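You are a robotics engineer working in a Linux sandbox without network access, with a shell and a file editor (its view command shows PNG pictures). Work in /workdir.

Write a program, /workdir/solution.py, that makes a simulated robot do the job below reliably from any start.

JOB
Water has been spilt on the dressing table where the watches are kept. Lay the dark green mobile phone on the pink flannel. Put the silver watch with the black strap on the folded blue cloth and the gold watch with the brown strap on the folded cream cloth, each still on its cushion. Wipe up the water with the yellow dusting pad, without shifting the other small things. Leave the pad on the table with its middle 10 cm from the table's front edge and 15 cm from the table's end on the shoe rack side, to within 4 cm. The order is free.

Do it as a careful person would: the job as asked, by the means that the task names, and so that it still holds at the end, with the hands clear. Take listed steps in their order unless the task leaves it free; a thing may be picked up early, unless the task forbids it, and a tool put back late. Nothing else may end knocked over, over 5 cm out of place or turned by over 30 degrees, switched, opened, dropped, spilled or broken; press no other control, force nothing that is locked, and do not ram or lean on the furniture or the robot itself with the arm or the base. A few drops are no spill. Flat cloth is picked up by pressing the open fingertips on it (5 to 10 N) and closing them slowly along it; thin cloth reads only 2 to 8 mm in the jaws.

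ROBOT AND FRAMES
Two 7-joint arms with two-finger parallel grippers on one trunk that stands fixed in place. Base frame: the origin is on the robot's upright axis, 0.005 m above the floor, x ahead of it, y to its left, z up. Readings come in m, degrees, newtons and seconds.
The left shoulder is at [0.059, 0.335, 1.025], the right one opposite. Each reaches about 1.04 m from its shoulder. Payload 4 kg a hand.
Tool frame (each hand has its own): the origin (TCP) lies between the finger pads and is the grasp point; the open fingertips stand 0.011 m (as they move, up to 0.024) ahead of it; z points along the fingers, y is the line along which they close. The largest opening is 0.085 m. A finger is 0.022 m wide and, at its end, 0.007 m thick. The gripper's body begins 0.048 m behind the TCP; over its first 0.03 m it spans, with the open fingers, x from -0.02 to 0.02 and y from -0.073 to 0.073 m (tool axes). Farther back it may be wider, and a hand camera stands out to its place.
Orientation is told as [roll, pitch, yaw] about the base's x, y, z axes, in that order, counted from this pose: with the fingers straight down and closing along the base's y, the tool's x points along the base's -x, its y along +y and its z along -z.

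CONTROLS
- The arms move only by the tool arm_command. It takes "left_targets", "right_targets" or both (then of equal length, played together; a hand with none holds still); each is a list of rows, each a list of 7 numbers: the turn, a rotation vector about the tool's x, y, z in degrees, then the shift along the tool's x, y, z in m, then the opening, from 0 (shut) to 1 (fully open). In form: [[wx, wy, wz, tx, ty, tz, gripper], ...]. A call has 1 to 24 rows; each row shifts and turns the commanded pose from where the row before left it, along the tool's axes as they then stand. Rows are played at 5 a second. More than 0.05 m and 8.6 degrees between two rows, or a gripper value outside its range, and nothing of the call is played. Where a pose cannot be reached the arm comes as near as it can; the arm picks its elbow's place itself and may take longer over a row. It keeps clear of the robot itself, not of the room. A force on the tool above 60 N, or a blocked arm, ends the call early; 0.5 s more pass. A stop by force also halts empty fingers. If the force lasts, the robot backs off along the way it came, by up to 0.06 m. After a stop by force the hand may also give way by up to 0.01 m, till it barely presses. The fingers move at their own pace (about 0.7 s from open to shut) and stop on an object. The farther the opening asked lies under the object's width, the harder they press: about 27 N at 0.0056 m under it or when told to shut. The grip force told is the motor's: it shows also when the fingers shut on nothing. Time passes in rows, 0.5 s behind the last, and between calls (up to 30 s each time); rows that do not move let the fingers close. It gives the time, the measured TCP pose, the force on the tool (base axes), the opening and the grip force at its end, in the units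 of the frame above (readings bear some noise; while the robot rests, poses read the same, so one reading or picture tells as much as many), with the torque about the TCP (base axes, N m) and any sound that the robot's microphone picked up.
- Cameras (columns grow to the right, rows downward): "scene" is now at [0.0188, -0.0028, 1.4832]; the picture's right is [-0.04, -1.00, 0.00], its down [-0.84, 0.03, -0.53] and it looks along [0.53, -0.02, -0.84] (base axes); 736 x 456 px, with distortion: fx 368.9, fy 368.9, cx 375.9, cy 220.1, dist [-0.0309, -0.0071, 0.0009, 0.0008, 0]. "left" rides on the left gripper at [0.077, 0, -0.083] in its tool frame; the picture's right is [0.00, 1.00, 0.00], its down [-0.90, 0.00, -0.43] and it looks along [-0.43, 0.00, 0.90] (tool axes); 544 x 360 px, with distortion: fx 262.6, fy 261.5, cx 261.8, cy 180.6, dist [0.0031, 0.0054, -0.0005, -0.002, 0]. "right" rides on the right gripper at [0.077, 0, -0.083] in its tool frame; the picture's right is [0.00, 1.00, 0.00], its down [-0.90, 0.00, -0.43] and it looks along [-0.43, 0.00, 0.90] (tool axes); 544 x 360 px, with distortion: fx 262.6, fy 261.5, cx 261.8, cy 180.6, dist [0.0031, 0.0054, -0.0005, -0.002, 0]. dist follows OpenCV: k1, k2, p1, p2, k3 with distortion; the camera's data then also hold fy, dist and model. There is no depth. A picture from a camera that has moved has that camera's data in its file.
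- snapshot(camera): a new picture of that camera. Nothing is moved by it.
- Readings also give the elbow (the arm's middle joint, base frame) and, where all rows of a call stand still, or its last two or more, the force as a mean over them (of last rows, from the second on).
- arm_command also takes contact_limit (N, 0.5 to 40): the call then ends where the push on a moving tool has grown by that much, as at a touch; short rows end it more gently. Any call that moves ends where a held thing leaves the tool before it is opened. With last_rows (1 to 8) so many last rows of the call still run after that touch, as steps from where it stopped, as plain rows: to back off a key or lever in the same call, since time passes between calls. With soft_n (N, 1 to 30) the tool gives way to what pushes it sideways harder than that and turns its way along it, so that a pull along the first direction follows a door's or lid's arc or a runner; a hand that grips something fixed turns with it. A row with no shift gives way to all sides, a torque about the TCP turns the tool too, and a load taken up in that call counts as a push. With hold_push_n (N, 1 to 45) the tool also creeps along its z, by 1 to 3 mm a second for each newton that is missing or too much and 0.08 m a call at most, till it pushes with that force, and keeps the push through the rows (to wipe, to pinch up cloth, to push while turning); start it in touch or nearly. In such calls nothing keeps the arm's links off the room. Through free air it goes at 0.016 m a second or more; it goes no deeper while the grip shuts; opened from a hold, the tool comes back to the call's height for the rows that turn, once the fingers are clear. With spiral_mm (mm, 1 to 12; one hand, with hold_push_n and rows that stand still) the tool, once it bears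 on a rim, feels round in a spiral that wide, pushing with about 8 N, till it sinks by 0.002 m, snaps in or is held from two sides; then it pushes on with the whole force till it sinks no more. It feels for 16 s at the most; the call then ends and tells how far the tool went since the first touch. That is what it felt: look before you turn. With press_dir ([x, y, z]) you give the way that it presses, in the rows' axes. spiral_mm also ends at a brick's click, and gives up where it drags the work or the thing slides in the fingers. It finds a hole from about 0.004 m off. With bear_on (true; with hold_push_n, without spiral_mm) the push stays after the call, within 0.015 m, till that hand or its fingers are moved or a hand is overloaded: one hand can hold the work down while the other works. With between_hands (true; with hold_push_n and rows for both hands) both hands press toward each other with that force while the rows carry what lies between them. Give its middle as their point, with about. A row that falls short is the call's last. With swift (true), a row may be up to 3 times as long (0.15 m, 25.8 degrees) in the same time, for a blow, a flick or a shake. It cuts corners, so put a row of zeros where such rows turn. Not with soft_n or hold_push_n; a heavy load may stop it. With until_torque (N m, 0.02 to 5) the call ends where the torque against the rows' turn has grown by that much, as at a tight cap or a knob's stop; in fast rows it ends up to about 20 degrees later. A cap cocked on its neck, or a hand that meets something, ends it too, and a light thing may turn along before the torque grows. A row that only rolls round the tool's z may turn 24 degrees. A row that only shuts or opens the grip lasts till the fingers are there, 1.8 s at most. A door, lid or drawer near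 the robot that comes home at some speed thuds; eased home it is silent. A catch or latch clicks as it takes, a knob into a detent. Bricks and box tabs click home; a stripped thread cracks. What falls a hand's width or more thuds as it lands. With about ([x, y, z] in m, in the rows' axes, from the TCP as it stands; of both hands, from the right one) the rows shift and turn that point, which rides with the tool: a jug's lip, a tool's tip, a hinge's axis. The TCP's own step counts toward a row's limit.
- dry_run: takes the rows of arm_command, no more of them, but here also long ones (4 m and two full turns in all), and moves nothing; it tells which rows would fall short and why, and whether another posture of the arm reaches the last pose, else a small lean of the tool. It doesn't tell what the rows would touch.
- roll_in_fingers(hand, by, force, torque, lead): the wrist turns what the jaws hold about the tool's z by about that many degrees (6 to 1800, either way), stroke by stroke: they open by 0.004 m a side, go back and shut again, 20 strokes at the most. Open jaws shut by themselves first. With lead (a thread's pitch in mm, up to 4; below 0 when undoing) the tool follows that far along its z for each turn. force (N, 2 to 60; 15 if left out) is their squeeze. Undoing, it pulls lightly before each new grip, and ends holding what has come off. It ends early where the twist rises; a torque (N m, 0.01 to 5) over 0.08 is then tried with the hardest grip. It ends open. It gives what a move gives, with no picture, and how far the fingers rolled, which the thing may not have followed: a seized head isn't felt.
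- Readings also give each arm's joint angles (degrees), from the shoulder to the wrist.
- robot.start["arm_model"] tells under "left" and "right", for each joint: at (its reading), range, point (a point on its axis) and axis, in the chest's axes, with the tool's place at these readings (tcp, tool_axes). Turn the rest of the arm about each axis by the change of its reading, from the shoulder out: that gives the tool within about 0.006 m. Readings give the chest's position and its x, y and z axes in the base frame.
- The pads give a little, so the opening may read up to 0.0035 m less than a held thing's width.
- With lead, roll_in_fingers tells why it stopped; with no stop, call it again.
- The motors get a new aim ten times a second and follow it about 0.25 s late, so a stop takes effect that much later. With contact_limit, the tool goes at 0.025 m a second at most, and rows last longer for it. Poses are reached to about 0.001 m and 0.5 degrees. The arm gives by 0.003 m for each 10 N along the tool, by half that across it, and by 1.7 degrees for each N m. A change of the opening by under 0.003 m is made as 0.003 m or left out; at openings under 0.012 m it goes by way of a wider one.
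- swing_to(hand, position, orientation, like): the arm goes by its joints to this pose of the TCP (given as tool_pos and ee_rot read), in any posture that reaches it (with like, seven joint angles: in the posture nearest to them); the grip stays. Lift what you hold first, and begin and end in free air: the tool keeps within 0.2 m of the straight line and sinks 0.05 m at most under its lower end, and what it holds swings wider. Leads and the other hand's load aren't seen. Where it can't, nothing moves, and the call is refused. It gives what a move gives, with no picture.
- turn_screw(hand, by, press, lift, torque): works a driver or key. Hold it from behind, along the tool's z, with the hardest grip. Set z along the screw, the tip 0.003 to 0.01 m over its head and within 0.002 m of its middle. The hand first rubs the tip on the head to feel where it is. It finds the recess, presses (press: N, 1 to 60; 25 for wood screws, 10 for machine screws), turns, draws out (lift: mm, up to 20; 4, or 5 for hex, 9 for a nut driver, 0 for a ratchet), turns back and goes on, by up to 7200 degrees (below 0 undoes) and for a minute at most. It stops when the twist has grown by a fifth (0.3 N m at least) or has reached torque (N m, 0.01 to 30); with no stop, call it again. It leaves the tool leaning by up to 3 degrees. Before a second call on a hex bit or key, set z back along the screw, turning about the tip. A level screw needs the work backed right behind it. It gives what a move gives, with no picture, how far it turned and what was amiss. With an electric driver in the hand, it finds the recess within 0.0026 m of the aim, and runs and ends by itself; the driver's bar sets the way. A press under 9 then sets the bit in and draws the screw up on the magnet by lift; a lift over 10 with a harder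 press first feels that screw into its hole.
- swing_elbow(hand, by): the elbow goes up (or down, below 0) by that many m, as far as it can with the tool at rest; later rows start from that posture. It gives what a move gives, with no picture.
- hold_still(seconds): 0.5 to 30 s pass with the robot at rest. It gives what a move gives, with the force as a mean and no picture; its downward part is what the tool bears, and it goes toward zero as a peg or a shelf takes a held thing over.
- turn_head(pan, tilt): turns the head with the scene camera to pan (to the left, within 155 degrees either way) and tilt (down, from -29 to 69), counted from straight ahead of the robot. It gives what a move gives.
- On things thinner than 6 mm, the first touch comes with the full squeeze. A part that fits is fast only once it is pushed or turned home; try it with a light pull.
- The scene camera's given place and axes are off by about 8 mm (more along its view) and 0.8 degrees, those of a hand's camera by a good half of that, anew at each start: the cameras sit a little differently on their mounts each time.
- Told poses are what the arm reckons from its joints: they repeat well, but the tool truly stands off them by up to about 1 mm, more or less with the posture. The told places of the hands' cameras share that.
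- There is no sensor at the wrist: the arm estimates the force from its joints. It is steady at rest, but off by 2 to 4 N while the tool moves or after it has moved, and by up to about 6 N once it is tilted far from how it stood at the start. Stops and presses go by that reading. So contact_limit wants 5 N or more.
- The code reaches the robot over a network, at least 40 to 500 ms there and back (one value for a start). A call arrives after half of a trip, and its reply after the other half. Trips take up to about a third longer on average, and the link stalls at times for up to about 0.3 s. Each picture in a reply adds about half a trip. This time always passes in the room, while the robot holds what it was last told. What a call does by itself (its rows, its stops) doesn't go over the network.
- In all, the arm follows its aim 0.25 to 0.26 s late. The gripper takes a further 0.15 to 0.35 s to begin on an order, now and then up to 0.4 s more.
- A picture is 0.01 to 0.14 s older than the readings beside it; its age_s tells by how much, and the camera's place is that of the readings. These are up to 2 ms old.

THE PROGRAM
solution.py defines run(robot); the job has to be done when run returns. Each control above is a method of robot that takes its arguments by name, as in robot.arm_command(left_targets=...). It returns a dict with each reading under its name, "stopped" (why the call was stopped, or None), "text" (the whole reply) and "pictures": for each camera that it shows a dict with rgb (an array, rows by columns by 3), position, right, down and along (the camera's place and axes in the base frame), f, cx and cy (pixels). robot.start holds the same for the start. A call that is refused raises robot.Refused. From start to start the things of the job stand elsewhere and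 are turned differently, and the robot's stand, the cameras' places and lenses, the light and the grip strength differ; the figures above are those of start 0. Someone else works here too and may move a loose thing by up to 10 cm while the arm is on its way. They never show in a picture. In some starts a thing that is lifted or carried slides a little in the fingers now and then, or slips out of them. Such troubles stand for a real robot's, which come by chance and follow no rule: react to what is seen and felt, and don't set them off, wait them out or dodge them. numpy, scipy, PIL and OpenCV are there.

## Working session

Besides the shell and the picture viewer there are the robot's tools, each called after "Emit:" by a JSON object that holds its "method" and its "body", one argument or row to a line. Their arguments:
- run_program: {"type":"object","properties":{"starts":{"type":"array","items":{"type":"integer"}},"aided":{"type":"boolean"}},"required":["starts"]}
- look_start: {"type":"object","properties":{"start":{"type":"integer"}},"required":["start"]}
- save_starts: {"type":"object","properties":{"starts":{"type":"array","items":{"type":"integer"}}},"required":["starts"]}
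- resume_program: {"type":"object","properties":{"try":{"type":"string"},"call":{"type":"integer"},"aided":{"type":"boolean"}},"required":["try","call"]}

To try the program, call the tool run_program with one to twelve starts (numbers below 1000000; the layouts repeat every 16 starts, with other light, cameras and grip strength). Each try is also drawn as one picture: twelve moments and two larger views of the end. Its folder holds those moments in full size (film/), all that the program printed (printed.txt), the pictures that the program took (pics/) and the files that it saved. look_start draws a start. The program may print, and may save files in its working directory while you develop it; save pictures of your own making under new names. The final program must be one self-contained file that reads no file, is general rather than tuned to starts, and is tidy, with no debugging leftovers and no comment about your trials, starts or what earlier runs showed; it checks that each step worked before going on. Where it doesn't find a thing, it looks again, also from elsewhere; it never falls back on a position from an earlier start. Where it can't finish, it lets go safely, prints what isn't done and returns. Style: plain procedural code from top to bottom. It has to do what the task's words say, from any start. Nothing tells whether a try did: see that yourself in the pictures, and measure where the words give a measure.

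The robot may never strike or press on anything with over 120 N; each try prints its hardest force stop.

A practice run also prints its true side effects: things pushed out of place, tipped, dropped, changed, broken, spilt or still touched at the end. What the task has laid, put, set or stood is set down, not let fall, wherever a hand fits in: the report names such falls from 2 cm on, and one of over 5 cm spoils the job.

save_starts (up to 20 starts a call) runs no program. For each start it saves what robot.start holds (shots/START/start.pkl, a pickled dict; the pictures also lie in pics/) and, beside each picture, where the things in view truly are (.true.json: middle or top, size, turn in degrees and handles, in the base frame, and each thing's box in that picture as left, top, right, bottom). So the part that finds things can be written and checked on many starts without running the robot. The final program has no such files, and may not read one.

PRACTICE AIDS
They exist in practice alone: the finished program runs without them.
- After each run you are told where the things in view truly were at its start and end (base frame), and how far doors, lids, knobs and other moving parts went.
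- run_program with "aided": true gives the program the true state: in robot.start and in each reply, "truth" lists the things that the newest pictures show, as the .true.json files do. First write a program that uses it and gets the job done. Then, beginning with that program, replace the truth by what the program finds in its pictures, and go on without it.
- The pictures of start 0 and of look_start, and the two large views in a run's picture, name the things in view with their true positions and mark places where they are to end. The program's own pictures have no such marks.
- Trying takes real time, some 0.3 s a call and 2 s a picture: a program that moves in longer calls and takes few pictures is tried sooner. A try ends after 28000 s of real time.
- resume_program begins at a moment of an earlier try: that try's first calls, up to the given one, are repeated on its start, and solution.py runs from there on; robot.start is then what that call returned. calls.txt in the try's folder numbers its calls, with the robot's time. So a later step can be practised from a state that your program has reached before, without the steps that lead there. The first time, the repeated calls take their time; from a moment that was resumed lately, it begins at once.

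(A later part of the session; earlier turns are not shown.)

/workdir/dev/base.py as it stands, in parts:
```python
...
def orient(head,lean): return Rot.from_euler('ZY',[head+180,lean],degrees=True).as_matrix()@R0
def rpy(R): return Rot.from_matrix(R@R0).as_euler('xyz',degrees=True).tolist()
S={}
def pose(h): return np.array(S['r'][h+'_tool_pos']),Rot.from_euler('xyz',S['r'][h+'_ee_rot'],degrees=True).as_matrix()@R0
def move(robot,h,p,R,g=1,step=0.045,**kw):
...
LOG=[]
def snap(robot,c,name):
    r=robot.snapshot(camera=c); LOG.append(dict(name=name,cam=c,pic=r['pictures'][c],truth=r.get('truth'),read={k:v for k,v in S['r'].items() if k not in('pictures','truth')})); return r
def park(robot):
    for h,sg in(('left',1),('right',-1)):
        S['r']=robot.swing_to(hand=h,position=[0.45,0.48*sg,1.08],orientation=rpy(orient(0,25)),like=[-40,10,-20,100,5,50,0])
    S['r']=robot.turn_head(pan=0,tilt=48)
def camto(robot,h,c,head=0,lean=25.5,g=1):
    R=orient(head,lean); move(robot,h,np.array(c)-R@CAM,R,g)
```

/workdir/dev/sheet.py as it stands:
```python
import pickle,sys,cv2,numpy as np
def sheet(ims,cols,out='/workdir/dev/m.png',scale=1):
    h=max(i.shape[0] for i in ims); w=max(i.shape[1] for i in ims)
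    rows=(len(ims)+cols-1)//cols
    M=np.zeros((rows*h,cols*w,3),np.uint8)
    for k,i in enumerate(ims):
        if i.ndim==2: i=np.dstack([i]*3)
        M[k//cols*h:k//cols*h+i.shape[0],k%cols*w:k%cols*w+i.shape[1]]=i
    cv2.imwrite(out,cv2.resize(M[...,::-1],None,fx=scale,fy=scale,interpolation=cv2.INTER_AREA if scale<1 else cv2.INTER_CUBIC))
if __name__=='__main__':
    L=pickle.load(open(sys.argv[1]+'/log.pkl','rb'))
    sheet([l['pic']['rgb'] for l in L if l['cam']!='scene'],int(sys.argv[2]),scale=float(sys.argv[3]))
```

View /workdir/dev/m.png

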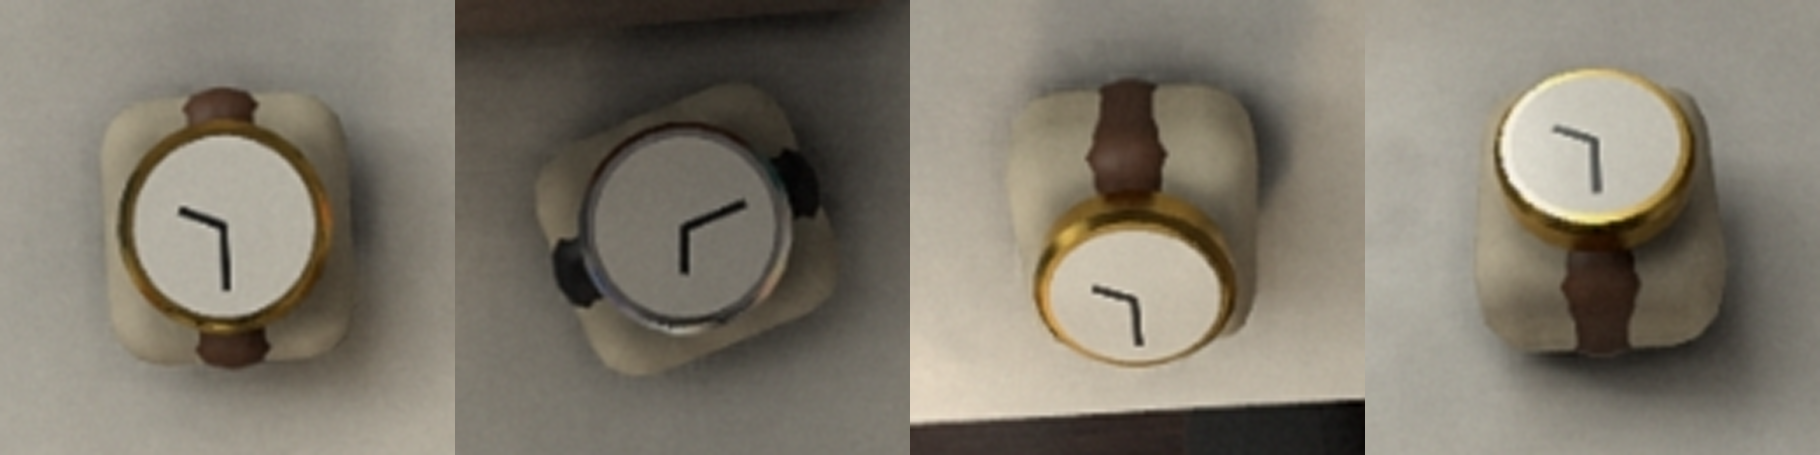

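```bash
cd /workdir && cat > dev/geo.py <<'E'
import numpy as np,cv2
def ray(p,uv):
    K=np.array([[p['f'],0,p['cx']],[0,p['fy'],p['cy']],[0,0,1]])
    n=cv2.undistortPoints(np.array([[uv]],float),K,np.array(p['dist'],float))[0,0]
    d=n[0]*np.array(p['right'])+n[1]*np.array(p['down'])+np.array(p['along']); return d/np.linalg.norm(d)
def tri(obs):
    A=0;b=0
    for p,uv in obs:
        d=ray(p,uv); M=np.eye(3)-np.outer(d,d); A=A+M; b=b+M@p['position']
    return np.linalg.solve(A,b)
def onplane(p,uv,z,ax=2):
    d=ray(p,uv); return p['position']+d*(z-p['position'][ax])/d[ax]
E
python3 - <<'E'
import pickle,sys,numpy as np
sys.path.insert(0,'dev')
from geo import *
L=pickle.load(open('runs/004_start10/log.pkl','rb'))
P=[l['pic'] for l in L]
print(tri([(P[2],(190+223/3.5,110+227/3.5)),(P[5],(190+(1135-910)/3.5,90+297/3.5)),(P[6],(190+(1593-1365)/3.5,160+143/3.5))]))
print(tri([(P[5],(190+(1130-910)/3.5,90+150/3.5)),(P[2],(190+221/3.5,110+105/3.5))]))
# puddle tip
print(tri([(P[2],((836-490)/.9,143/.9)),(P[1],(307/.9,151/.9)),(P[5],(352/.9,(438-324)/.9))]))
print(P[2]['position'],onplane(P[2],(190+133/3.5,110+227/3.5),0.805)-onplane(P[2],(190+314/3.5,110+227/3.5),0.805),onplane(P[2],(190+118/3.5,110+227/3.5),0.802)-onplane(P[2],(190+331/3.5,110+227/3.5),0.802))
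E
cat dev/base.py > solution.py; cat >> solution.py <<'E'
def run(robot):
    park(robot)
    S['r']=robot.swing_to(hand='left',position=[0.55,0.02,1.09],orientation=rpy(orient(-90,110)))
    print(S['r']['left_joint angles'])
    p=np.array([0.55,-0.2,1.08])
    for hd,gg in ((0,1),(0,0.72),(90,1),(90,0.72),(90,0.5),(90,0)):
        move(robot,'right',p,orient(hd,0),gg); move(robot,'right',p,orient(hd,0),gg); snap(robot,'left','grip'); print(S['r']['right_gripper_width'])
    pickle.dump(LOG,open('log.pkl','wb'))
E
```

```text
[0.53809907 0.11145552 0.79347172]
[0.56153878 0.11215584 0.78068499]
[0.5512781  0.01433818 0.75552539]
[0.5346 0.1057 0.9554] [-8.88502766e-05  2.96167411e-02  0.00000000e+00] [-0.0001066   0.03554766  0.        ]
```

Emit:
{"method": "run_program", "body": {
  "starts": [5],
  "aided": true
}}

```text
start 5: the program crashed; ended at 15 s after 4 calls; force stops 0; side effects: none; picture: runs/005_start5/film.png
truly, at the start (base frame, m): mobile phone middle [0.677, -0.208, 0.759], turned -145.0 degrees; make-up flannel middle [0.84, -0.374, 0.758], its own corners [[0.754, -0.459, 0.758], [0.921, -0.461, 0.758], [0.924, -0.293, 0.758], [0.757, -0.292, 0.758]], 100% lying open; automatic watch on its cushion middle [0.572, 0.149, 0.774], turned 92.0 degrees; polishing cloth middle [0.536, 0.282, 0.761], turned 4.0 degrees; automatic watch on its cushion middle [0.687, 0.227, 0.774], turned -55.0 degrees; polishing cloth middle [0.522, 0.471, 0.761], turned 4.0 degrees; dusting pad middle [0.567, -0.247, 0.77]; dressing table top [0.699, 0.575, 0.755], turned 4.0 degrees; ultrasonic cleaner start button middle [0.67, 0.332, 0.847], slid to -0.0 (shut 0.0, open 0.004); make-up sponge middle [0.557, -0.121, 0.773]; watch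 winder power switch middle [0.766, 0.133, 0.803], slid to 0.0 (shut 0.0, open 0.028); watch winder cup middle [0.835, 0.124, 0.836], turned to -0.0 degrees (shut 0.0, open 360.0); ultrasonic cleaner lid middle [0.757, 0.399, 0.849], turned to -0.0 degrees (shut 0.0, open 100.0); ultrasonic cleaner middle [0.734, 0.397, 0.8], turned -86.0 degrees; watch winder middle [0.829, 0.124, 0.817], turned -86.0 degrees; musical jewel box crank middle [0.755, -0.218, 0.791], turned to 0.0 degrees (shut 0.0, open 360.0)
truly, at the end (base frame, m): mobile phone middle [0.677, -0.208, 0.759], turned -145.0 degrees; make-up flannel middle [0.84, -0.374, 0.758], its own corners [[0.754, -0.459, 0.758], [0.921, -0.461, 0.758], [0.924, -0.293, 0.758], [0.757, -0.292, 0.758]], 100% lying open; automatic watch on its cushion middle [0.572, 0.149, 0.774], turned 92.0 degrees; polishing cloth middle [0.536, 0.282, 0.761], turned 4.0 degrees; automatic watch on its cushion middle [0.687, 0.227, 0.774], turned -55.0 degrees; polishing cloth middle [0.522, 0.471, 0.761], turned 4.0 degrees; dusting pad middle [0.567, -0.247, 0.77]; dressing table top [0.699, 0.575, 0.755], turned 4.0 degrees; ultrasonic cleaner start button middle [0.67, 0.332, 0.847], slid to -0.0 (shut 0.0, open 0.004); stand of gel nail tips middle [0.549, 0.639, 0.765], turned -86.0 degrees; ultrasonic cleaner lid middle [0.757, 0.399, 0.849], turned to -0.0 degrees (shut 0.0, open 100.0); ultrasonic cleaner middle [0.734, 0.397, 0.8], turned -86.0 degrees; nail lamp start button middle [0.749, 0.649, 0.859], slid to -0.0 (shut 0.0, open 0.004); stand of gel nail tips middle [0.539, 0.763, 0.765], turned -86.0 degrees
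truly, parts that move: ultrasonic cleaner start button slides from 0 (shut) to 4 (open) mm: -0 at the start, -0 to -0 on the way, -0 at the end; watch winder power switch slides from 0 (shut) to 28 (open) mm: 0 at the start, 0 to 0 on the way, 0 at the end; watch winder cup turns from 0 (shut) to 360 (open) degrees: -0 at the start, -0 to -0 on the way, -0 at the end; ultrasonic cleaner lid turns from 0 (shut) to 100 (open) degrees: -0 at the start, -0 to -0 on the way, -0 at the end; musical jewel box crank turns from 0 (shut) to 360 (open) degrees: 0 at the start, 0 to 0 on the way, 0 at the end; nail lamp start button slides from 0 (shut) to 4 (open) mm: -0 at the start, -0 to -0 on the way, -0 at the end
Traceback (most recent call last):
  File "solution.py", line 32, in run
    S['r']=robot.swing_to(hand='left',position=[0.55,0.02,1.09],orientation=rpy(orient(-90,110)))
           ~~~~~~~~~~~~~~^^^^^^^^^^^^^^^^^^^^^^^^^^^^^^^^^^^^^^^^^^^^^^^^^^^^^^^^^^^^^^^^^^^^^^^^
Refused: it found no way there; nothing moved
```

```bash
cd /workdir && cat dev/base.py > solution.py; cat >> solution.py <<'E'
def run(robot):
    park(robot)
    for ln in (90,80,70):
        try:
            S['r']=robot.swing_to(hand='left',position=[0.6,-0.02,1.03],orientation=rpy(orient(-90,ln))); break
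        except robot.Refused as e: print(e)
    print(S['r']['left_joint angles'])
    p=np.array([0.6,-0.22,0.98])
    for hd,gg in ((0,1),(0,0.72),(-90,1),(-90,0.72),(-90,0.5),(90,0)):
        move(robot,'right',p,orient(0,0),gg); move(robot,'right',p,orient(hd,0),gg); snap(robot,'left','grip'); print(S['r']['right_gripper_width'])
    pickle.dump(LOG,open('log.pkl','wb'))
E
```

```text
(no output)
```

Emit:
{"method": "run_program", "body": {
  "starts": [5],
  "aided": true
}}

```text
start 5: the program ran to its end; ended at 56 s after 22 calls; force stops 0; side effects: none; picture: runs/006_start5/film.png
truly, at the start (base frame, m): mobile phone middle [0.677, -0.208, 0.759], turned -145.0 degrees; make-up flannel middle [0.84, -0.374, 0.758], its own corners [[0.754, -0.459, 0.758], [0.921, -0.461, 0.758], [0.924, -0.293, 0.758], [0.757, -0.292, 0.758]], 100% lying open; automatic watch on its cushion middle [0.572, 0.149, 0.774], turned 92.0 degrees; polishing cloth middle [0.536, 0.282, 0.761], turned 4.0 degrees; automatic watch on its cushion middle [0.687, 0.227, 0.774], turned -55.0 degrees; polishing cloth middle [0.522, 0.471, 0.761], turned 4.0 degrees; dusting pad middle [0.567, -0.247, 0.77]; dressing table top [0.699, 0.575, 0.755], turned 4.0 degrees; ultrasonic cleaner start button middle [0.67, 0.332, 0.847], slid to -0.0 (shut 0.0, open 0.004); make-up sponge middle [0.557, -0.121, 0.773]; watch winder power switch middle [0.766, 0.133, 0.803], slid to 0.0 (shut 0.0, open 0.028); watch winder cup middle [0.835, 0.124, 0.836], turned to -0.0 degrees (shut 0.0, open 360.0); ultrasonic cleaner lid middle [0.757, 0.399, 0.849], turned to -0.0 degrees (shut 0.0, open 100.0); ultrasonic cleaner middle [0.734, 0.397, 0.8], turned -86.0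 degrees; watch winder middle [0.829, 0.124, 0.817], turned -86.0 degrees; musical jewel box crank middle [0.755, -0.218, 0.791], turned to 0.0 degrees (shut 0.0, open 360.0)
truly, at the end (base frame, m): mobile phone middle [0.677, -0.208, 0.759], turned -145.0 degrees; make-up flannel middle [0.84, -0.374, 0.758], its own corners [[0.754, -0.459, 0.758], [0.921, -0.461, 0.758], [0.924, -0.293, 0.758], [0.757, -0.292, 0.758]], 100% lying open; automatic watch on its cushion middle [0.572, 0.149, 0.774], turned 92.0 degrees; polishing cloth middle [0.536, 0.282, 0.761], turned 4.0 degrees; automatic watch on its cushion middle [0.687, 0.227, 0.774], turned -55.0 degrees; polishing cloth middle [0.522, 0.471, 0.761], turned 4.0 degrees; dusting pad middle [0.567, -0.247, 0.77]; dressing table top [0.699, 0.575, 0.755], turned 4.0 degrees; make-up sponge middle [0.557, -0.121, 0.773]; musical jewel box crank middle [0.755, -0.218, 0.791], turned to 0.0 degrees (shut 0.0, open 360.0); musical jewel box lid middle [0.831, -0.147, 0.846], turned to -0.0 degrees (shut 0.0, open 100.0); musical jewel box middle [0.84, -0.146, 0.8], turned -86.0 degrees; watch winder middle [0.829, 0.124, 0.817], turned -86.0 degrees; right dressing chest jewellery drawer middle [0.71, -0.286, 0.604], slid to 0.0 (shut 0.0, open 0.36); ultrasonic cleaner start button middle [0.67, 0.332, 0.847], slid to -0.0 (shut 0.0, open 0.004); perfume bottle cap middle [0.975, -0.326, 0.842], turned -86.0 degrees
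truly, parts that move: ultrasonic cleaner start button slides from 0 (shut) to 4 (open) mm: -0 at the start, -0 to -0 on the way, -0 at the end; watch winder power switch slides from 0 (shut) to 28 (open) mm: 0 at the start, 0 to 0 on the way, 0 at the end; watch winder cup turns from 0 (shut) to 360 (open) degrees: -0 at the start, -0 to -0 on the way, -0 at the end; ultrasonic cleaner lid turns from 0 (shut) to 100 (open) degrees: -0 at the start, -0 to -0 on the way, -0 at the end; musical jewel box crank turns from 0 (shut) to 360 (open) degrees: 0 at the start, 0 to 0 on the way, 0 at the end; nail lamp start button slides from 0 (shut) to 4 (open) mm: -0 at the start, -0 to -0 on the way, -0 at the end; musical jewel box lid turns from 0 (shut) to 100 (open) degrees: -0 at the start, -0 to -0 on the way, -0 at the end; right dressing chest jewellery drawer slides from 0 (shut) to 360 (open) mm: 0 at the start, 0 to 0 on the way, 0 at the end
[-6.2, 55.8, -18.3, 86.2, -83.9, 75.6, 140.4]
0.0853
0.0613
0.0853
0.0613
0.0424
0.0
```

```bash
cd /workdir && cat >> dev/geo.py <<'E'
def proj(p,X):
    d=X-p['position']; z=d@p['along']; x=d@p['right']/z; y=d@p['down']/z
    k1,k2,p1,p2,k3=p['dist']; r=x*x+y*y; s=1+k1*r+k2*r*r
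    return np.stack([p['f']*(x*s+2*p1*x*y+p2*(r+2*x*x))+p['cx'],p['fy']*(y*s+p1*(r+2*y*y)+2*p2*x*y)+p['cy']],-1)
E
python3 - <<'E'
import pickle,sys,numpy as np,cv2
sys.path.insert(0,'dev')
from geo import *
from sheet import sheet
from base import *
L=pickle.load(open('runs/006_start5/log.pkl','rb'))
ims=[]
for k,l in enumerate(L):
    S['r']=l['read']; p,R=pose('right')
    ax=1 if k>=2 else 0
    a,b=np.meshgrid(np.arange(-0.11,0.13,0.0004),np.arange(-0.23,0.04,0.0004))
    uv=proj(l['pic'],p+a[...,None]*R[:,ax]+b[...,None]*R[:,2]).astype(np.float32)
    im=cv2.remap((255*(l['pic']['rgb']/255)**0.6).astype(np.uint8),uv[...,0],uv[...,1],cv2.INTER_CUBIC)
    for v in np.arange(-0.10,0.13,0.02):
        c=int((v+0.11)/0.0004); im[::4,c]=(255,0,0); cv2.putText(im,f'{v*100:.0f}',(c,12),0,0.4,(255,255,0))
    for v in np.arange(-0.22,0.03,0.02):
        c=int((v+0.23)/0.0004); im[c,::4]=(255,0,0); cv2.putText(im,f'{v*100:.0f}',(0,c),0,0.4,(255,255,0))
    ims.append(im)
sheet([ims[k] for k in (0,2,3)],3)
E
```

```text
(no output)
```

View /workdir/dev/m.png

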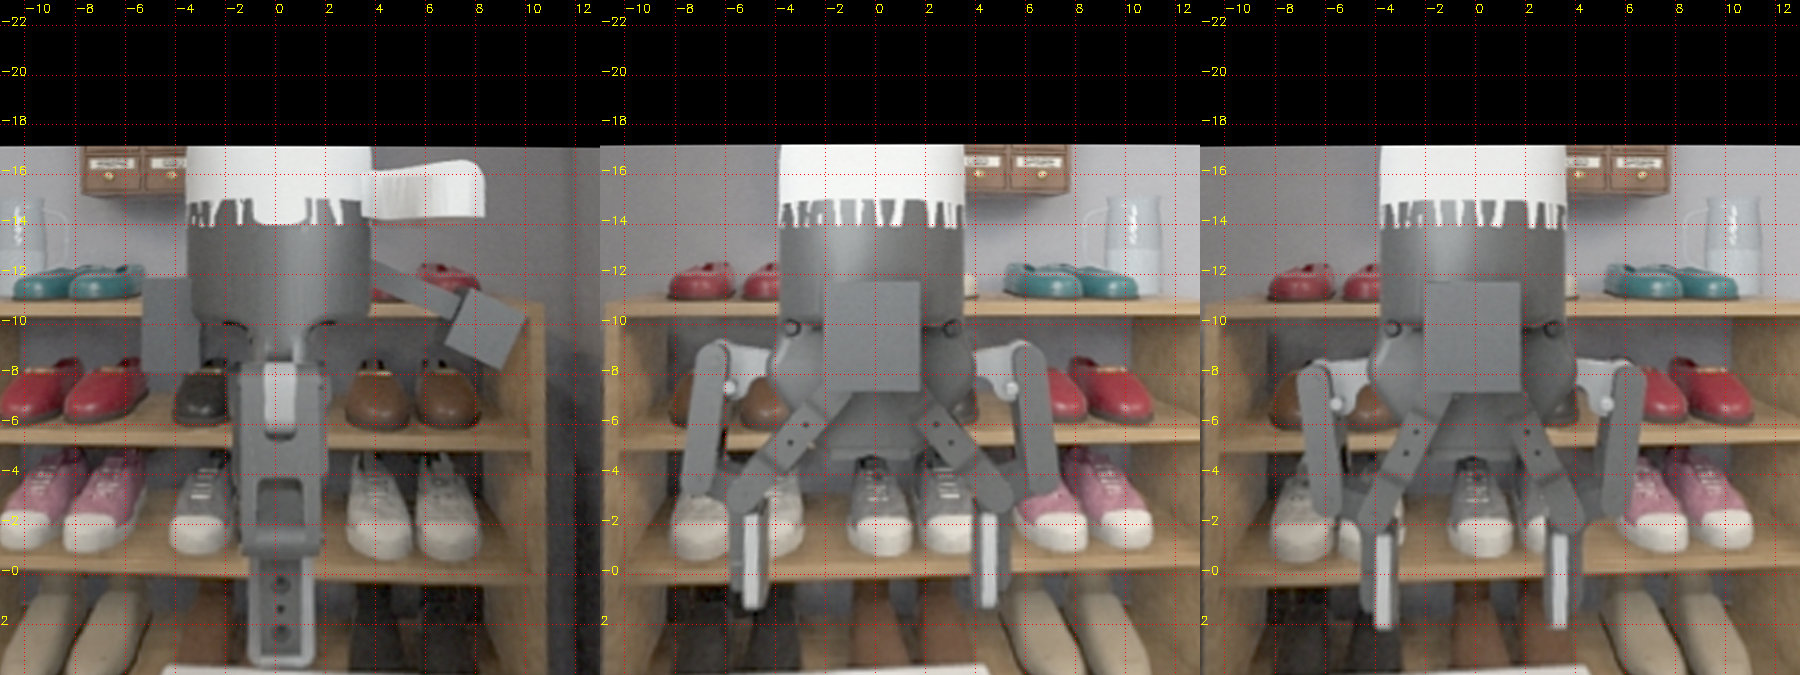

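```bash
cd /workdir && cat dev/base.py > solution.py; cat >> solution.py <<'E'
def run(robot):
    park(robot)
    T=snap(robot,'scene','scene')['truth']
    g=lambda n:[t for t in T if n in t['name']]
    z=g('phone')[0]['foot_top_z'][0]
    pad=np.array(g('dusting pad')[0]['centre'][:2]); fl=np.array(g('flannel')[0]['centre'][:2])
    d=fl-pad; yaw=np.arctan2(d[1],d[0])-np.arctan2(-0.148,0.262)
    R=np.array([[np.cos(yaw),-np.sin(yaw)],[np.sin(yaw),np.cos(yaw)]]); o=pad-R@[0.075,0.27]
    at=lambda u,v,h:[*(o+R@[u,v]),z+h]
    camto(robot,'right',at(0.2,0.27,0.38)); snap(robot,'right','surveyR')
    camto(robot,'right',[*g('phone')[0]['centre'][:2],z+0.25],head=30); snap(robot,'right','phone')
    camto(robot,'right',at(0.1,0.3,0.25)); snap(robot,'right','pad')
    move(robot,'right',np.array(at(0.1,0.12,0.12)),orient(0,0),0)
    move(robot,'right',np.array(at(0.1,0.12,0.04)),orient(0,0),0)
    move(robot,'right',np.array(at(0.1,0.12,0.0)),orient(0,0),0,step=0.002,contact_limit=6)
    r=S['r']; print('touch',round(r['right_tool_pos'][2]-z,4),r['right_wrist_force'])
    move(robot,'right',np.array(at(0.1,0.12,0.15)),orient(0,0),0)
    move(robot,'right',np.array([0.45,-0.48,1.08]),orient(0,25))
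    camto(robot,'left',at(0.2,0.8,0.38)); snap(robot,'left','surveyL')
    camto(robot,'left',at(0.2,0.58,0.38)); snap(robot,'left','surveyM')
    for k,w in enumerate(g('automatic')):
        c=np.array(w['centre'])
        camto(robot,'left',[min(c[0]+0.02,0.84),c[1],z+0.25]); snap(robot,'left','watch')
    pickle.dump(dict(log=LOG,o=o,yaw=yaw,z=z),open('log.pkl','wb'))
E
```

```text
(no output)
```

Emit:
{"method": "run_program", "body": {
  "starts": [16,17,18,24,25,30],
  "aided": true
}}

```text
start 16: the program ran to its end; ended at 40 s after 23 calls; force stops 0; side effects: none; picture: runs/007_start16/film.png
truly, at the start (base frame, m): mobile phone middle [0.671, -0.189, 0.764], turned -8.0 degrees; make-up flannel middle [0.838, -0.349, 0.762], its own corners [[0.751, -0.432, 0.762], [0.917, -0.437, 0.762], [0.924, -0.269, 0.762], [0.756, -0.265, 0.762]], 100% lying open; automatic watch on its cushion middle [0.793, 0.033, 0.779], turned 172.0 degrees; polishing cloth middle [0.546, 0.313, 0.765], turned 3.0 degrees; automatic watch on its cushion middle [0.681, 0.176, 0.779], turned 124.0 degrees; polishing cloth middle [0.535, 0.502, 0.765], turned 3.0 degrees; dusting pad middle [0.568, -0.217, 0.775]; dressing table top [0.714, 0.603, 0.76], turned 3.0 degrees; make-up sponge middle [0.559, -0.09, 0.778]; musical jewel box crank middle [0.756, -0.192, 0.795], turned to 0.0 degrees (shut 0.0, open 360.0); ultrasonic cleaner start button middle [0.681, 0.361, 0.852], slid to -0.0 (shut 0.0, open 0.004); watch winder power switch middle [0.774, 0.16, 0.807], slid to 0.0 (shut 0.0, open 0.028); musical jewel box lid middle [0.833, -0.121, 0.85], turned to -0.0 degrees (shut 0.0, open 100.0); watch winder cup middle [0.842, 0.15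, 0.84], turned to -0.0 degrees (shut 0.0, open 360.0); musical jewel box middle [0.842, -0.121, 0.804], turned -87.0 degrees; ultrasonic cleaner lid middle [0.769, 0.426, 0.853], turned to -0.0 degrees (shut 0.0, open 100.0)
truly, at the end (base frame, m): mobile phone middle [0.671, -0.189, 0.764], turned -8.0 degrees; make-up flannel middle [0.838, -0.349, 0.762], its own corners [[0.751, -0.432, 0.762], [0.917, -0.437, 0.762], [0.924, -0.269, 0.762], [0.756, -0.265, 0.762]], 100% lying open; automatic watch on its cushion middle [0.793, 0.033, 0.779], turned 172.0 degrees; polishing cloth middle [0.546, 0.313, 0.765], turned 3.0 degrees; automatic watch on its cushion middle [0.681, 0.176, 0.779], turned 124.0 degrees; polishing cloth middle [0.535, 0.502, 0.765], turned 3.0 degrees; dusting pad middle [0.568, -0.217, 0.775]; dressing table top [0.714, 0.603, 0.76], turned 3.0 degrees; watch winder power switch middle [0.774, 0.16, 0.807], slid to 0.0 (shut 0.0, open 0.028); watch winder cup middle [0.842, 0.15, 0.84], turned to -0.0 degrees (shut 0.0, open 360.0); ultrasonic cleaner start button middle [0.681, 0.361, 0.852], slid to -0.0 (shut 0.0, open 0.004); watch winder middle [0.836, 0.149, 0.822], turned -87.0 degrees; ultrasonic cleaner lid middle [0.769, 0.426, 0.853], turned to -0.0 degrees (shut 0.0, open 100.0); ultrasonic cleaner middle [0.747, 0.425, 0.805], turned -87.0 degrees; make-up sponge middle [0.559, -0.09, 0.778]; musical jewel box lid middle [0.833, -0.121, 0.85], turned to -0.0 degrees (shut 0.0, open 100.0)
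truly, parts that move: musical jewel box crank turns from 0 (shut) to 360 (open) degrees: 0 at the start, 0 to 0 on the way, 0 at the end; ultrasonic cleaner start button slides from 0 (shut) to 4 (open) mm: -0 at the start, -0 to -0 on the way, -0 at the end; watch winder power switch slides from 0 (shut) to 28 (open) mm: 0 at the start, 0 to 0 on the way, 0 at the end; musical jewel box lid turns from 0 (shut) to 100 (open) degrees: -0 at the start, -0 to -0 on the way, -0 at the end; watch winder cup turns from 0 (shut) to 360 (open) degrees: -0 at the start, -0 to -0 on the way, -0 at the end; ultrasonic cleaner lid turns from 0 (shut) to 100 (open) degrees: -0 at the start, -0 to -0 on the way, -0 at the end; right dressing chest jewellery drawer slides from 0 (shut) to 360 (open) mm: 0 at the start, 0 to 0 on the way, 0 at the end; nail lamp start button slides from 0 (shut) to 4 (open) mm: -0 at the start, -0 to -0 on the way, -0 at the end
stopped stopped in row 11 (right hand): the force on the tool changed by as much as was asked; the commanded pose now lies on the row's line, as far along as the tool got
off right 0.024510511078626764 [ 0.6018726 -0.3652486  0.759    ]
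touch 0.0245 [0.8, -0.6, 2.0]

start 17: the program ran to its end; ended at 37 s after 23 calls; force stops 0; side effects: none; picture: runs/007_start17/film.png
truly, at the start (base frame, m): mobile phone middle [0.75, -0.145, 0.768], turned 15.0 degrees; make-up flannel middle [0.879, -0.348, 0.766], its own corners [[0.795, -0.435, 0.766], [0.961, -0.433, 0.766], [0.962, -0.265, 0.766], [0.794, -0.267, 0.766]], 100% lying open; automatic watch on its cushion middle [0.716, 0.174, 0.783], turned -69.0 degrees; polishing cloth middle [0.564, 0.303, 0.769], turned 5.0 degrees; automatic watch on its cushion middle [0.765, 0.248, 0.783], turned -75.0 degrees; polishing cloth middle [0.545, 0.492, 0.769], turned 5.0 degrees; dusting pad middle [0.604, -0.226, 0.779]; dressing table top [0.721, 0.599, 0.764], turned 5.0 degrees; make-up sponge middle [0.591, -0.1, 0.782]; ultrasonic cleaner start button middle [0.696, 0.355, 0.856], slid to -0.0 (shut 0.0, open 0.004); musical jewel box crank middle [0.791, -0.194, 0.799], turned to 0.0 degrees (shut 0.0, open 360.0); musical jewel box lid middle [0.866, -0.121, 0.854], turned to -0.0 degrees (shut 0.0, open 100.0); ultrasonic cleaner lid middle [0.782, 0.424, 0.857], turned to -0.0 degrees (shut 0.0, open 100.0); ultrasonic cleaner middle [0.76, 0.422, 0.809], turned -85.0 degrees; watch winder power switch middle [0.796, 0.158, 0.811], slid to 0.0 (shut 0.0, open 0.028); musical jewel box middle [0.875, -0.12, 0.808], turned -85.0 degrees
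truly, at the end (base frame, m): mobile phone middle [0.75, -0.145, 0.768], turned 15.0 degrees; make-up flannel middle [0.879, -0.348, 0.766], its own corners [[0.795, -0.435, 0.766], [0.961, -0.433, 0.766], [0.962, -0.265, 0.766], [0.794, -0.267, 0.766]], 100% lying open; automatic watch on its cushion middle [0.716, 0.174, 0.783], turned -69.0 degrees; polishing cloth middle [0.564, 0.303, 0.769], turned 5.0 degrees; automatic watch on its cushion middle [0.765, 0.248, 0.783], turned -75.0 degrees; polishing cloth middle [0.545, 0.492, 0.769], turned 5.0 degrees; dusting pad middle [0.604, -0.226, 0.779]; dressing table top [0.721, 0.599, 0.764], turned 5.0 degrees; ultrasonic cleaner start button middle [0.696, 0.355, 0.856], slid to -0.0 (shut 0.0, open 0.004); watch winder power switch middle [0.796, 0.158, 0.811], slid to 0.0 (shut 0.0, open 0.028); watch winder cup middle [0.865, 0.151, 0.844], turned to -0.0 degrees (shut 0.0, open 360.0); ultrasonic cleaner lid middle [0.782, 0.424, 0.857], turned to -0.0 degrees (shut 0.0, open 100.0); watch winder middle [0.859, 0.15, 0.826], turned -85.0 degrees; ultrasonic cleaner middle [0.76, 0.422, 0.809], turned -85.0 degrees; ultrasonic cleaner cord middle [0.921, 0.499, 0.773]; musical jewel box lid middle [0.866, -0.121, 0.854], turned to -0.0 degrees (shut 0.0, open 100.0)
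truly, parts that move: ultrasonic cleaner start button slides from 0 (shut) to 4 (open) mm: -0 at the start, -0 to -0 on the way, -0 at the end; musical jewel box crank turns from 0 (shut) to 360 (open) degrees: 0 at the start, 0 to 0 on the way, 0 at the end; musical jewel box lid turns from 0 (shut) to 100 (open) degrees: -0 at the start, -0 to -0 on the way, -0 at the end; ultrasonic cleaner lid turns from 0 (shut) to 100 (open) degrees: -0 at the start, -0 to -0 on the way, -0 at the end; watch winder power switch slides from 0 (shut) to 28 (open) mm: 0 at the start, 0 to 0 on the way, 0 at the end; nail lamp start button slides from 0 (shut) to 4 (open) mm: -0 at the start, -0 to -0 on the way, -0 at the end; right dressing chest jewellery drawer slides from 0 (shut) to 360 (open) mm: 0 at the start, 0 to 0 on the way, 0 at the end; right dressing chest perfume drawer slides from 0 (shut) to 360 (open) mm: 0 at the start, 0 to 0 on the way, 0 at the end
stopped stopped in row 10 (right hand): the force on the tool changed by as much as was asked; the commanded pose now lies on the row's line, as far along as the tool got
off right 0.02451705841784717 [ 0.64335832 -0.37288745  0.763     ]
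touch 0.0245 [0.0, 0.4, 1.6]

start 18: the program ran to its end; ended at 44 s after 23 calls; force stops 0; side effects: none; picture: runs/007_start18/film.png
truly, at the start (base frame, m): mobile phone middle [0.655, -0.223, 0.756], turned 169.0 degrees; make-up flannel middle [0.836, -0.429, 0.754], its own corners [[0.747, -0.511, 0.754], [0.914, -0.518, 0.754], [0.923, -0.351, 0.754], [0.756, -0.344, 0.754]], 100% lying open; automatic watch on its cushion middle [0.501, 0.1, 0.771], turned 117.0 degrees; polishing cloth middle [0.555, 0.237, 0.757], turned 2.0 degrees; automatic watch on its cushion middle [0.794, -0.041, 0.771], turned 81.0 degrees; polishing cloth middle [0.551, 0.45, 0.757], turned 91.0 degrees; dusting pad middle [0.568, -0.293, 0.767]; dressing table top [0.728, 0.525, 0.751], turned 2.0 degrees; ultrasonic cleaner start button middle [0.69, 0.283, 0.844], slid to -0.0 (shut 0.0, open 0.004); make-up sponge middle [0.562, -0.166, 0.77]; watch winder power switch middle [0.78, 0.08, 0.799], slid to 0.0 (shut 0.0, open 0.028); ultrasonic cleaner lid middle [0.779, 0.347, 0.845], turned to -0.0 degrees (shut 0.0, open 100.0); watch winder cup middle [0.848, 0.069, 0.832], turned to -0.0 degrees (shut 0.0, open 360.0); ultrasonic cleaner middle [0.757, 0.346, 0.796], turned -88.0 degrees; musical jewel box crank middle [0.756, -0.271, 0.787], turned to 0.0 degrees (shut 0.0, open 360.0); watch winder middle [0.842, 0.069, 0.814], turned -88.0 degrees
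truly, at the end (base frame, m): mobile phone middle [0.655, -0.223, 0.756], turned 169.0 degrees; make-up flannel middle [0.836, -0.429, 0.754], its own corners [[0.747, -0.511, 0.754], [0.914, -0.518, 0.754], [0.923, -0.351, 0.754], [0.756, -0.344, 0.754]], 100% lying open; automatic watch on its cushion middle [0.501, 0.1, 0.771], turned 117.0 degrees; polishing cloth middle [0.555, 0.237, 0.757], turned 2.0 degrees; automatic watch on its cushion middle [0.794, -0.041, 0.771], turned 81.0 degrees; polishing cloth middle [0.551, 0.45, 0.757], turned 91.0 degrees; dusting pad middle [0.568, -0.293, 0.767]; watch winder cup middle [0.848, 0.069, 0.832], turned to -0.0 degrees (shut 0.0, open 360.0); watch winder power switch middle [0.78, 0.08, 0.799], slid to 0.0 (shut 0.0, open 0.028); watch winder middle [0.842, 0.069, 0.814], turned -88.0 degrees; musical jewel box lid middle [0.835, -0.201, 0.842], turned to -0.0 degrees (shut 0.0, open 100.0); musical jewel box middle [0.844, -0.201, 0.796], turned -88.0 degrees; musical jewel box crank middle [0.756, -0.271, 0.787], turned to 0.0 degrees (shut 0.0, open 360.0); make-up sponge middle [0.562, -0.166, 0.77]; perfume bottle cap middle [0.972, -0.386, 0.838], turned -88.0 degrees; ultrasonic cleaner middle [0.757, 0.346, 0.796], turned -88.0 degrees
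truly, parts that move: ultrasonic cleaner start button slides from 0 (shut) to 4 (open) mm: -0 at the start, -0 to -0 on the way, -0 at the end; watch winder power switch slides from 0 (shut) to 28 (open) mm: 0 at the start, 0 to 0 on the way, 0 at the end; ultrasonic cleaner lid turns from 0 (shut) to 100 (open) degrees: -0 at the start, -0 to -0 on the way, -0 at the end; watch winder cup turns from 0 (shut) to 360 (open) degrees: -0 at the start, -0 to -0 on the way, -0 at the end; musical jewel box crank turns from 0 (shut) to 360 (open) degrees: 0 at the start, 0 to 0 on the way, 0 at the end; musical jewel box lid turns from 0 (shut) to 100 (open) degrees: -0 at the start, -0 to -0 on the way, -0 at the end; nail lamp start button slides from 0 (shut) to 4 (open) mm: -0 at the start, -0 to -0 on the way, -0 at the end; blusher compact lid turns from 0 (shut) to 100 (open) degrees: -0 at the start, -0 to -0 on the way, -0 at the end
stopped stopped in row 11 (right hand): the force on the tool changed by as much as was asked; the commanded pose now lies on the row's line, as far along as the tool got
off right 0.024305962083870963 [ 0.5996629  -0.44173621  0.751     ]
touch 0.0243 [-0.4, -0.9, 1.7]

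start 24: the program ran to its end; ended at 40 s after 23 calls; force stops 0; side effects: none; picture: runs/007_start24/film.png
truly, at the start (base frame, m): mobile phone middle [0.776, -0.044, 0.758], turned 89.0 degrees; make-up flannel middle [0.853, -0.426, 0.756], its own corners [[0.759, -0.503, 0.756], [0.925, -0.52, 0.756], [0.944, -0.353, 0.756], [0.778, -0.336, 0.756]], 100% lying open; automatic watch on its cushion middle [0.84, 0.188, 0.773], turned -177.0 degrees; polishing cloth middle [0.613, 0.256, 0.759], turned -1.0 degrees; automatic watch on its cushion middle [0.62, 0.124, 0.773], turned 151.0 degrees; polishing cloth middle [0.616, 0.446, 0.759], turned -1.0 degrees; dusting pad middle [0.593, -0.274, 0.768]; dressing table top [0.803, 0.533, 0.753], turned -1.0 degrees; make-up sponge middle [0.595, -0.147, 0.771]; musical jewel box crank middle [0.783, -0.263, 0.789], turned to 0.0 degrees (shut 0.0, open 360.0); ultrasonic cleaner start button middle [0.75, 0.293, 0.845], slid to -0.0 (shut 0.0, open 0.004); musical jewel box lid middle [0.865, -0.199, 0.844], turned to -0.0 degrees (shut 0.0, open 100.0)
truly, at the end (base frame, m): mobile phone middle [0.776, -0.044, 0.758], turned 89.0 degrees; make-up flannel middle [0.853, -0.426, 0.756], its own corners [[0.759, -0.503, 0.756], [0.925, -0.52, 0.756], [0.944, -0.353, 0.756], [0.778, -0.336, 0.756]], 100% lying open; polishing cloth middle [0.613, 0.256, 0.759], turned -1.0 degrees; automatic watch on its cushion middle [0.62, 0.124, 0.773], turned 151.0 degrees; polishing cloth middle [0.616, 0.446, 0.759], turned -1.0 degrees; dusting pad middle [0.593, -0.274, 0.768]; dressing table top [0.803, 0.533, 0.753], turned -1.0 degrees; ultrasonic cleaner start button middle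 [0.75, 0.293, 0.845], slid to -0.0 (shut 0.0, open 0.004); watch winder power switch middle [0.828, 0.086, 0.801], slid to 0.0 (shut 0.0, open 0.028); make-up sponge middle [0.595, -0.147, 0.771]; watch winder cup middle [0.895, 0.071, 0.834], turned to -0.0 degrees (shut 0.0, open 360.0); watch winder middle [0.889, 0.071, 0.816], turned -91.0 degrees; ultrasonic cleaner middle [0.821, 0.352, 0.798], turned -91.0 degrees; ultrasonic cleaner lid middle [0.843, 0.352, 0.847], turned to -0.0 degrees (shut 0.0, open 100.0); musical jewel box lid middle [0.865, -0.199, 0.844], turned to -0.0 degrees (shut 0.0, open 100.0); musical jewel box crank middle [0.783, -0.263, 0.789], turned to 0.0 degrees (shut 0.0, open 360.0)
truly, parts that move: musical jewel box crank turns from 0 (shut) to 360 (open) degrees: 0 at the start, 0 to 0 on the way, 0 at the end; ultrasonic cleaner start button slides from 0 (shut) to 4 (open) mm: -0 at the start, -0 to -0 on the way, -0 at the end; musical jewel box lid turns from 0 (shut) to 100 (open) degrees: -0 at the start, -0 to -0 on the way, -0 at the end; watch winder power switch slides from 0 (shut) to 28 (open) mm: 0 at the start, 0 to 0 on the way, 0 at the end; watch winder cup turns from 0 (shut) to 360 (open) degrees: -0 at the start, -0 to -0 on the way, -0 at the end; right dressing chest jewellery drawer slides from 0 (shut) to 360 (open) mm: 0 at the start, 0 to 0 on the way, 0 at the end; right dressing chest perfume drawer slides from 0 (shut) to 360 (open) mm: 0 at the start, 0 to 0 on the way, 0 at the end; ultrasonic cleaner lid turns from 0 (shut) to 100 (open) degrees: -0 at the start, -0 to -0 on the way, -0 at the end
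stopped stopped in row 12 (right hand): the force on the tool changed by as much as was asked; the commanded pose now lies on the row's line, as far along as the tool got
off right 0.023907506303822906 [ 0.61577272 -0.42435426  0.753     ]
touch 0.0239 [0.7, 0.2, 1.7]

start 25: the program ran to its end; ended at 50 s after 23 calls; force stops 0; side effects: none; picture: runs/007_start25/film.png
truly, at the start (base frame, m): mobile phone middle [0.736, -0.049, 0.762], turned 4.0 degrees; make-up flannel middle [0.87, -0.388, 0.761], its own corners [[0.783, -0.472, 0.761], [0.949, -0.476, 0.761], [0.955, -0.309, 0.761], [0.788, -0.305, 0.761]], 100% lying open; automatic watch on its cushion middle [0.837, -0.011, 0.777], turned -63.0 degrees; polishing cloth middle [0.553, 0.231, 0.764], turned -92.0 degrees; automatic watch on its cushion middle [0.59, 0.109, 0.777], turned 95.0 degrees; polishing cloth middle [0.523, 0.418, 0.764], turned -176.0 degrees; dusting pad middle [0.599, -0.258, 0.773]; dressing table top [0.743, 0.563, 0.758], turned 4.0 degrees; ultrasonic cleaner start button middle [0.71, 0.32, 0.85], slid to -0.0 (shut 0.0, open 0.004); make-up sponge middle [0.59, -0.131, 0.776]; ultrasonic cleaner lid middle [0.798, 0.386, 0.852], turned to -0.0 degrees (shut 0.0, open 100.0); watch winder power switch middle [0.804, 0.12, 0.806], slid to 0.0 (shut 0.0, open 0.028); ultrasonic cleaner middle [0.775, 0.385, 0.803], turned -86.0 degrees; watch winder cup middle [0.872, 0.11, 0.838], turned to -0.0 degrees (shut 0.0, open 360.0)
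truly, at the end (base frame, m): mobile phone middle [0.736, -0.049, 0.762], turned 4.0 degrees; make-up flannel middle [0.87, -0.388, 0.761], its own corners [[0.783, -0.472, 0.761], [0.949, -0.476, 0.761], [0.955, -0.309, 0.761], [0.788, -0.305, 0.761]], 100% lying open; automatic watch on its cushion middle [0.837, -0.011, 0.777], turned -63.0 degrees; polishing cloth middle [0.553, 0.231, 0.764], turned -92.0 degrees; automatic watch on its cushion middle [0.59, 0.109, 0.777], turned 95.0 degrees; polishing cloth middle [0.523, 0.418, 0.764], turned -176.0 degrees; dusting pad middle [0.599, -0.258, 0.773]; dressing table top [0.743, 0.563, 0.758], turned 4.0 degrees; ultrasonic cleaner start button middle [0.71, 0.32, 0.85], slid to -0.0 (shut 0.0, open 0.004); make-up sponge middle [0.59, -0.131, 0.776]; watch winder cup middle [0.872, 0.11, 0.838], turned to -0.0 degrees (shut 0.0, open 360.0); watch winder middle [0.866, 0.11, 0.82], turned -86.0 degrees; ultrasonic cleaner middle [0.775, 0.385, 0.803], turned -86.0 degrees; ultrasonic cleaner lid middle [0.798, 0.386, 0.852], turned to -0.0 degrees (shut 0.0, open 100.0); musical jewel box lid middle [0.864, -0.161, 0.849], turned to -0.0 degrees (shut 0.0, open 100.0); musical jewel box crank middle [0.787, -0.232, 0.794], turned to 0.0 degrees (shut 0.0, open 360.0)
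truly, parts that move: ultrasonic cleaner start button slides from 0 (shut) to 4 (open) mm: -0 at the start, -0 to -0 on the way, -0 at the end; ultrasonic cleaner lid turns from 0 (shut) to 100 (open) degrees: -0 at the start, -0 to -0 on the way, -0 at the end; watch winder power switch slides from 0 (shut) to 28 (open) mm: 0 at the start, 0 to 0 on the way, 0 at the end; watch winder cup turns from 0 (shut) to 360 (open) degrees: -0 at the start, -0 to -0 on the way, -0 at the end; nail lamp start button slides from 0 (shut) to 4 (open) mm: -0 at the start, -0 to -0 on the way, -0 at the end; musical jewel box crank turns from 0 (shut) to 360 (open) degrees: 0 at the start, 0 to 0 on the way, 0 at the end; musical jewel box lid turns from 0 (shut) to 100 (open) degrees: -0 at the start, -0 to -0 on the way, -0 at the end; right dressing chest jewellery drawer slides from 0 (shut) to 360 (open) mm: 0 at the start, 0 to 0 on the way, 0 at the end
stopped stopped in row 13 (right hand): the force on the tool changed by as much as was asked; the commanded pose now lies on the row's line, as far along as the tool got
off right 0.023000848076574716 [ 0.63397451 -0.40599251  0.758     ]
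touch 0.023 [-1.0, -1.2, 0.7]
off left 0.003348170109105549 [ 0.80623335 -0.011       0.89993607]

start 30: the program ran to its end; ended at 47 s after 23 calls; force stops 0; side effects: none; picture: runs/007_start30/film.png
truly, at the start (base frame, m): mobile phone middle [0.709, -0.215, 0.772], turned 85.0 degrees; make-up flannel middle [0.846, -0.48, 0.771], its own corners [[0.75, -0.554, 0.771], [0.916, -0.575, 0.771], [0.939, -0.41, 0.771], [0.773, -0.389, 0.771]], 100% lying open; automatic watch on its cushion middle [0.542, 0.014, 0.787], turned -123.0 degrees; polishing cloth middle [0.622, 0.208, 0.774], turned -2.0 degrees; automatic watch on its cushion middle [0.904, 0.13, 0.787], turned -147.0 degrees; polishing cloth middle [0.63, 0.397, 0.774], turned -2.0 degrees; dusting pad middle [0.59, -0.322, 0.783]; dressing table top [0.819, 0.48, 0.768], turned -2.0 degrees; ultrasonic cleaner start button middle [0.761, 0.242, 0.86], slid to -0.0 (shut 0.0, open 0.004); make-up sponge middle [0.595, -0.195, 0.786]; musical jewel box crank middle [0.78, -0.315, 0.804], turned to 0.0 degrees (shut 0.0, open 360.0); ultrasonic cleaner middle [0.833, 0.299, 0.813], turned -92.0 degrees; ultrasonic cleaner lid middle [0.855, 0.298, 0.862], turned to -0.0 degrees (shut 0.0, open 100.0); watch winder power switch middle [0.833, 0.033, 0.816], slid to 0.0 (shut 0.0, open 0.028); musical jewel box lid middle [0.864, -0.253, 0.859], turned to -0.0 degrees (shut 0.0, open 100.0); musical jewel box middle [0.873, -0.253, 0.813], turned -92.0 degrees
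truly, at the end (base frame, m): mobile phone middle [0.709, -0.215, 0.772], turned 85.0 degrees; make-up flannel middle [0.846, -0.48, 0.771], its own corners [[0.75, -0.554, 0.771], [0.916, -0.575, 0.771], [0.939, -0.41, 0.771], [0.773, -0.389, 0.771]], 100% lying open; automatic watch on its cushion middle [0.542, 0.014, 0.787], turned -123.0 degrees; polishing cloth middle [0.622, 0.208, 0.774], turned -2.0 degrees; automatic watch on its cushion middle [0.904, 0.13, 0.787], turned -147.0 degrees; polishing cloth middle [0.63, 0.397, 0.774], turned -2.0 degrees; dusting pad middle [0.59, -0.322, 0.783]; dressing table top [0.819, 0.48, 0.768], turned -2.0 degrees; ultrasonic cleaner start button middle [0.761, 0.242, 0.86], slid to -0.0 (shut 0.0, open 0.004); watch winder power switch middle [0.833, 0.033, 0.816], slid to 0.0 (shut 0.0, open 0.028); watch winder cup middle [0.9, 0.016, 0.848], turned to -0.0 degrees (shut 0.0, open 360.0); ultrasonic cleaner lid middle [0.855, 0.298, 0.862], turned to -0.0 degrees (shut 0.0, open 100.0); watch winder middle [0.894, 0.016, 0.83], turned -92.0 degrees; ultrasonic cleaner middle [0.833, 0.299, 0.813], turned -92.0 degrees; ultrasonic cleaner cord middle [1.003, 0.354, 0.777]; musical jewel box lid middle [0.864, -0.253, 0.859], turned to -0.0 degrees (shut 0.0, open 100.0)
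truly, parts that move: ultrasonic cleaner start button slides from 0 (shut) to 4 (open) mm: -0 at the start, -0 to -0 on the way, -0 at the end; musical jewel box crank turns from 0 (shut) to 360 (open) degrees: 0 at the start, 0 to 0 on the way, 0 at the end; ultrasonic cleaner lid turns from 0 (shut) to 100 (open) degrees: -0 at the start, -0 to -0 on the way, -0 at the end; watch winder power switch slides from 0 (shut) to 28 (open) mm: 0 at the start, 0 to 0 on the way, 0 at the end; musical jewel box lid turns from 0 (shut) to 100 (open) degrees: -0 at the start, -0 to -0 on the way, -0 at the end; blusher compact lid turns from 0 (shut) to 100 (open) degrees: -0 at the start, -0 to -0 on the way, -0 at the end; right dressing chest jewellery drawer slides from 0 (shut) to 360 (open) mm: 0 at the start, 0 to 0 on the way, 0 at the end; watch winder cup turns from 0 (shut) to 360 (open) degrees: -0 at the start, -0 to -0 on the way, -0 at the end
stopped stopped in row 12 (right hand): the force on the tool changed by as much as was asked; the commanded pose now lies on the row's line, as far along as the tool got
off right 0.024000086447159504 [ 0.6091684  -0.47285613  0.768     ]
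touch 0.024 [1.0, -1.9, -0.4]
```

```bash
cd /workdir && python3 - <<'E'
import pickle,sys,numpy as np,cv2
sys.path.insert(0,'dev')
from sheet import sheet
ims=[]
for s in (16,17,18,24,25,30):
    L=pickle.load(open(f'runs/007_start{s}/log.pkl','rb'))['log']
    ims+=[L[k]['pic']['rgb'] for k in (1,4,5)]+[max(L[6:],key=lambda l:l['pic']['position'][0])['pic']['rgb']]
sheet(ims,4,scale=0.9)
E
```

```text
(no output)
```

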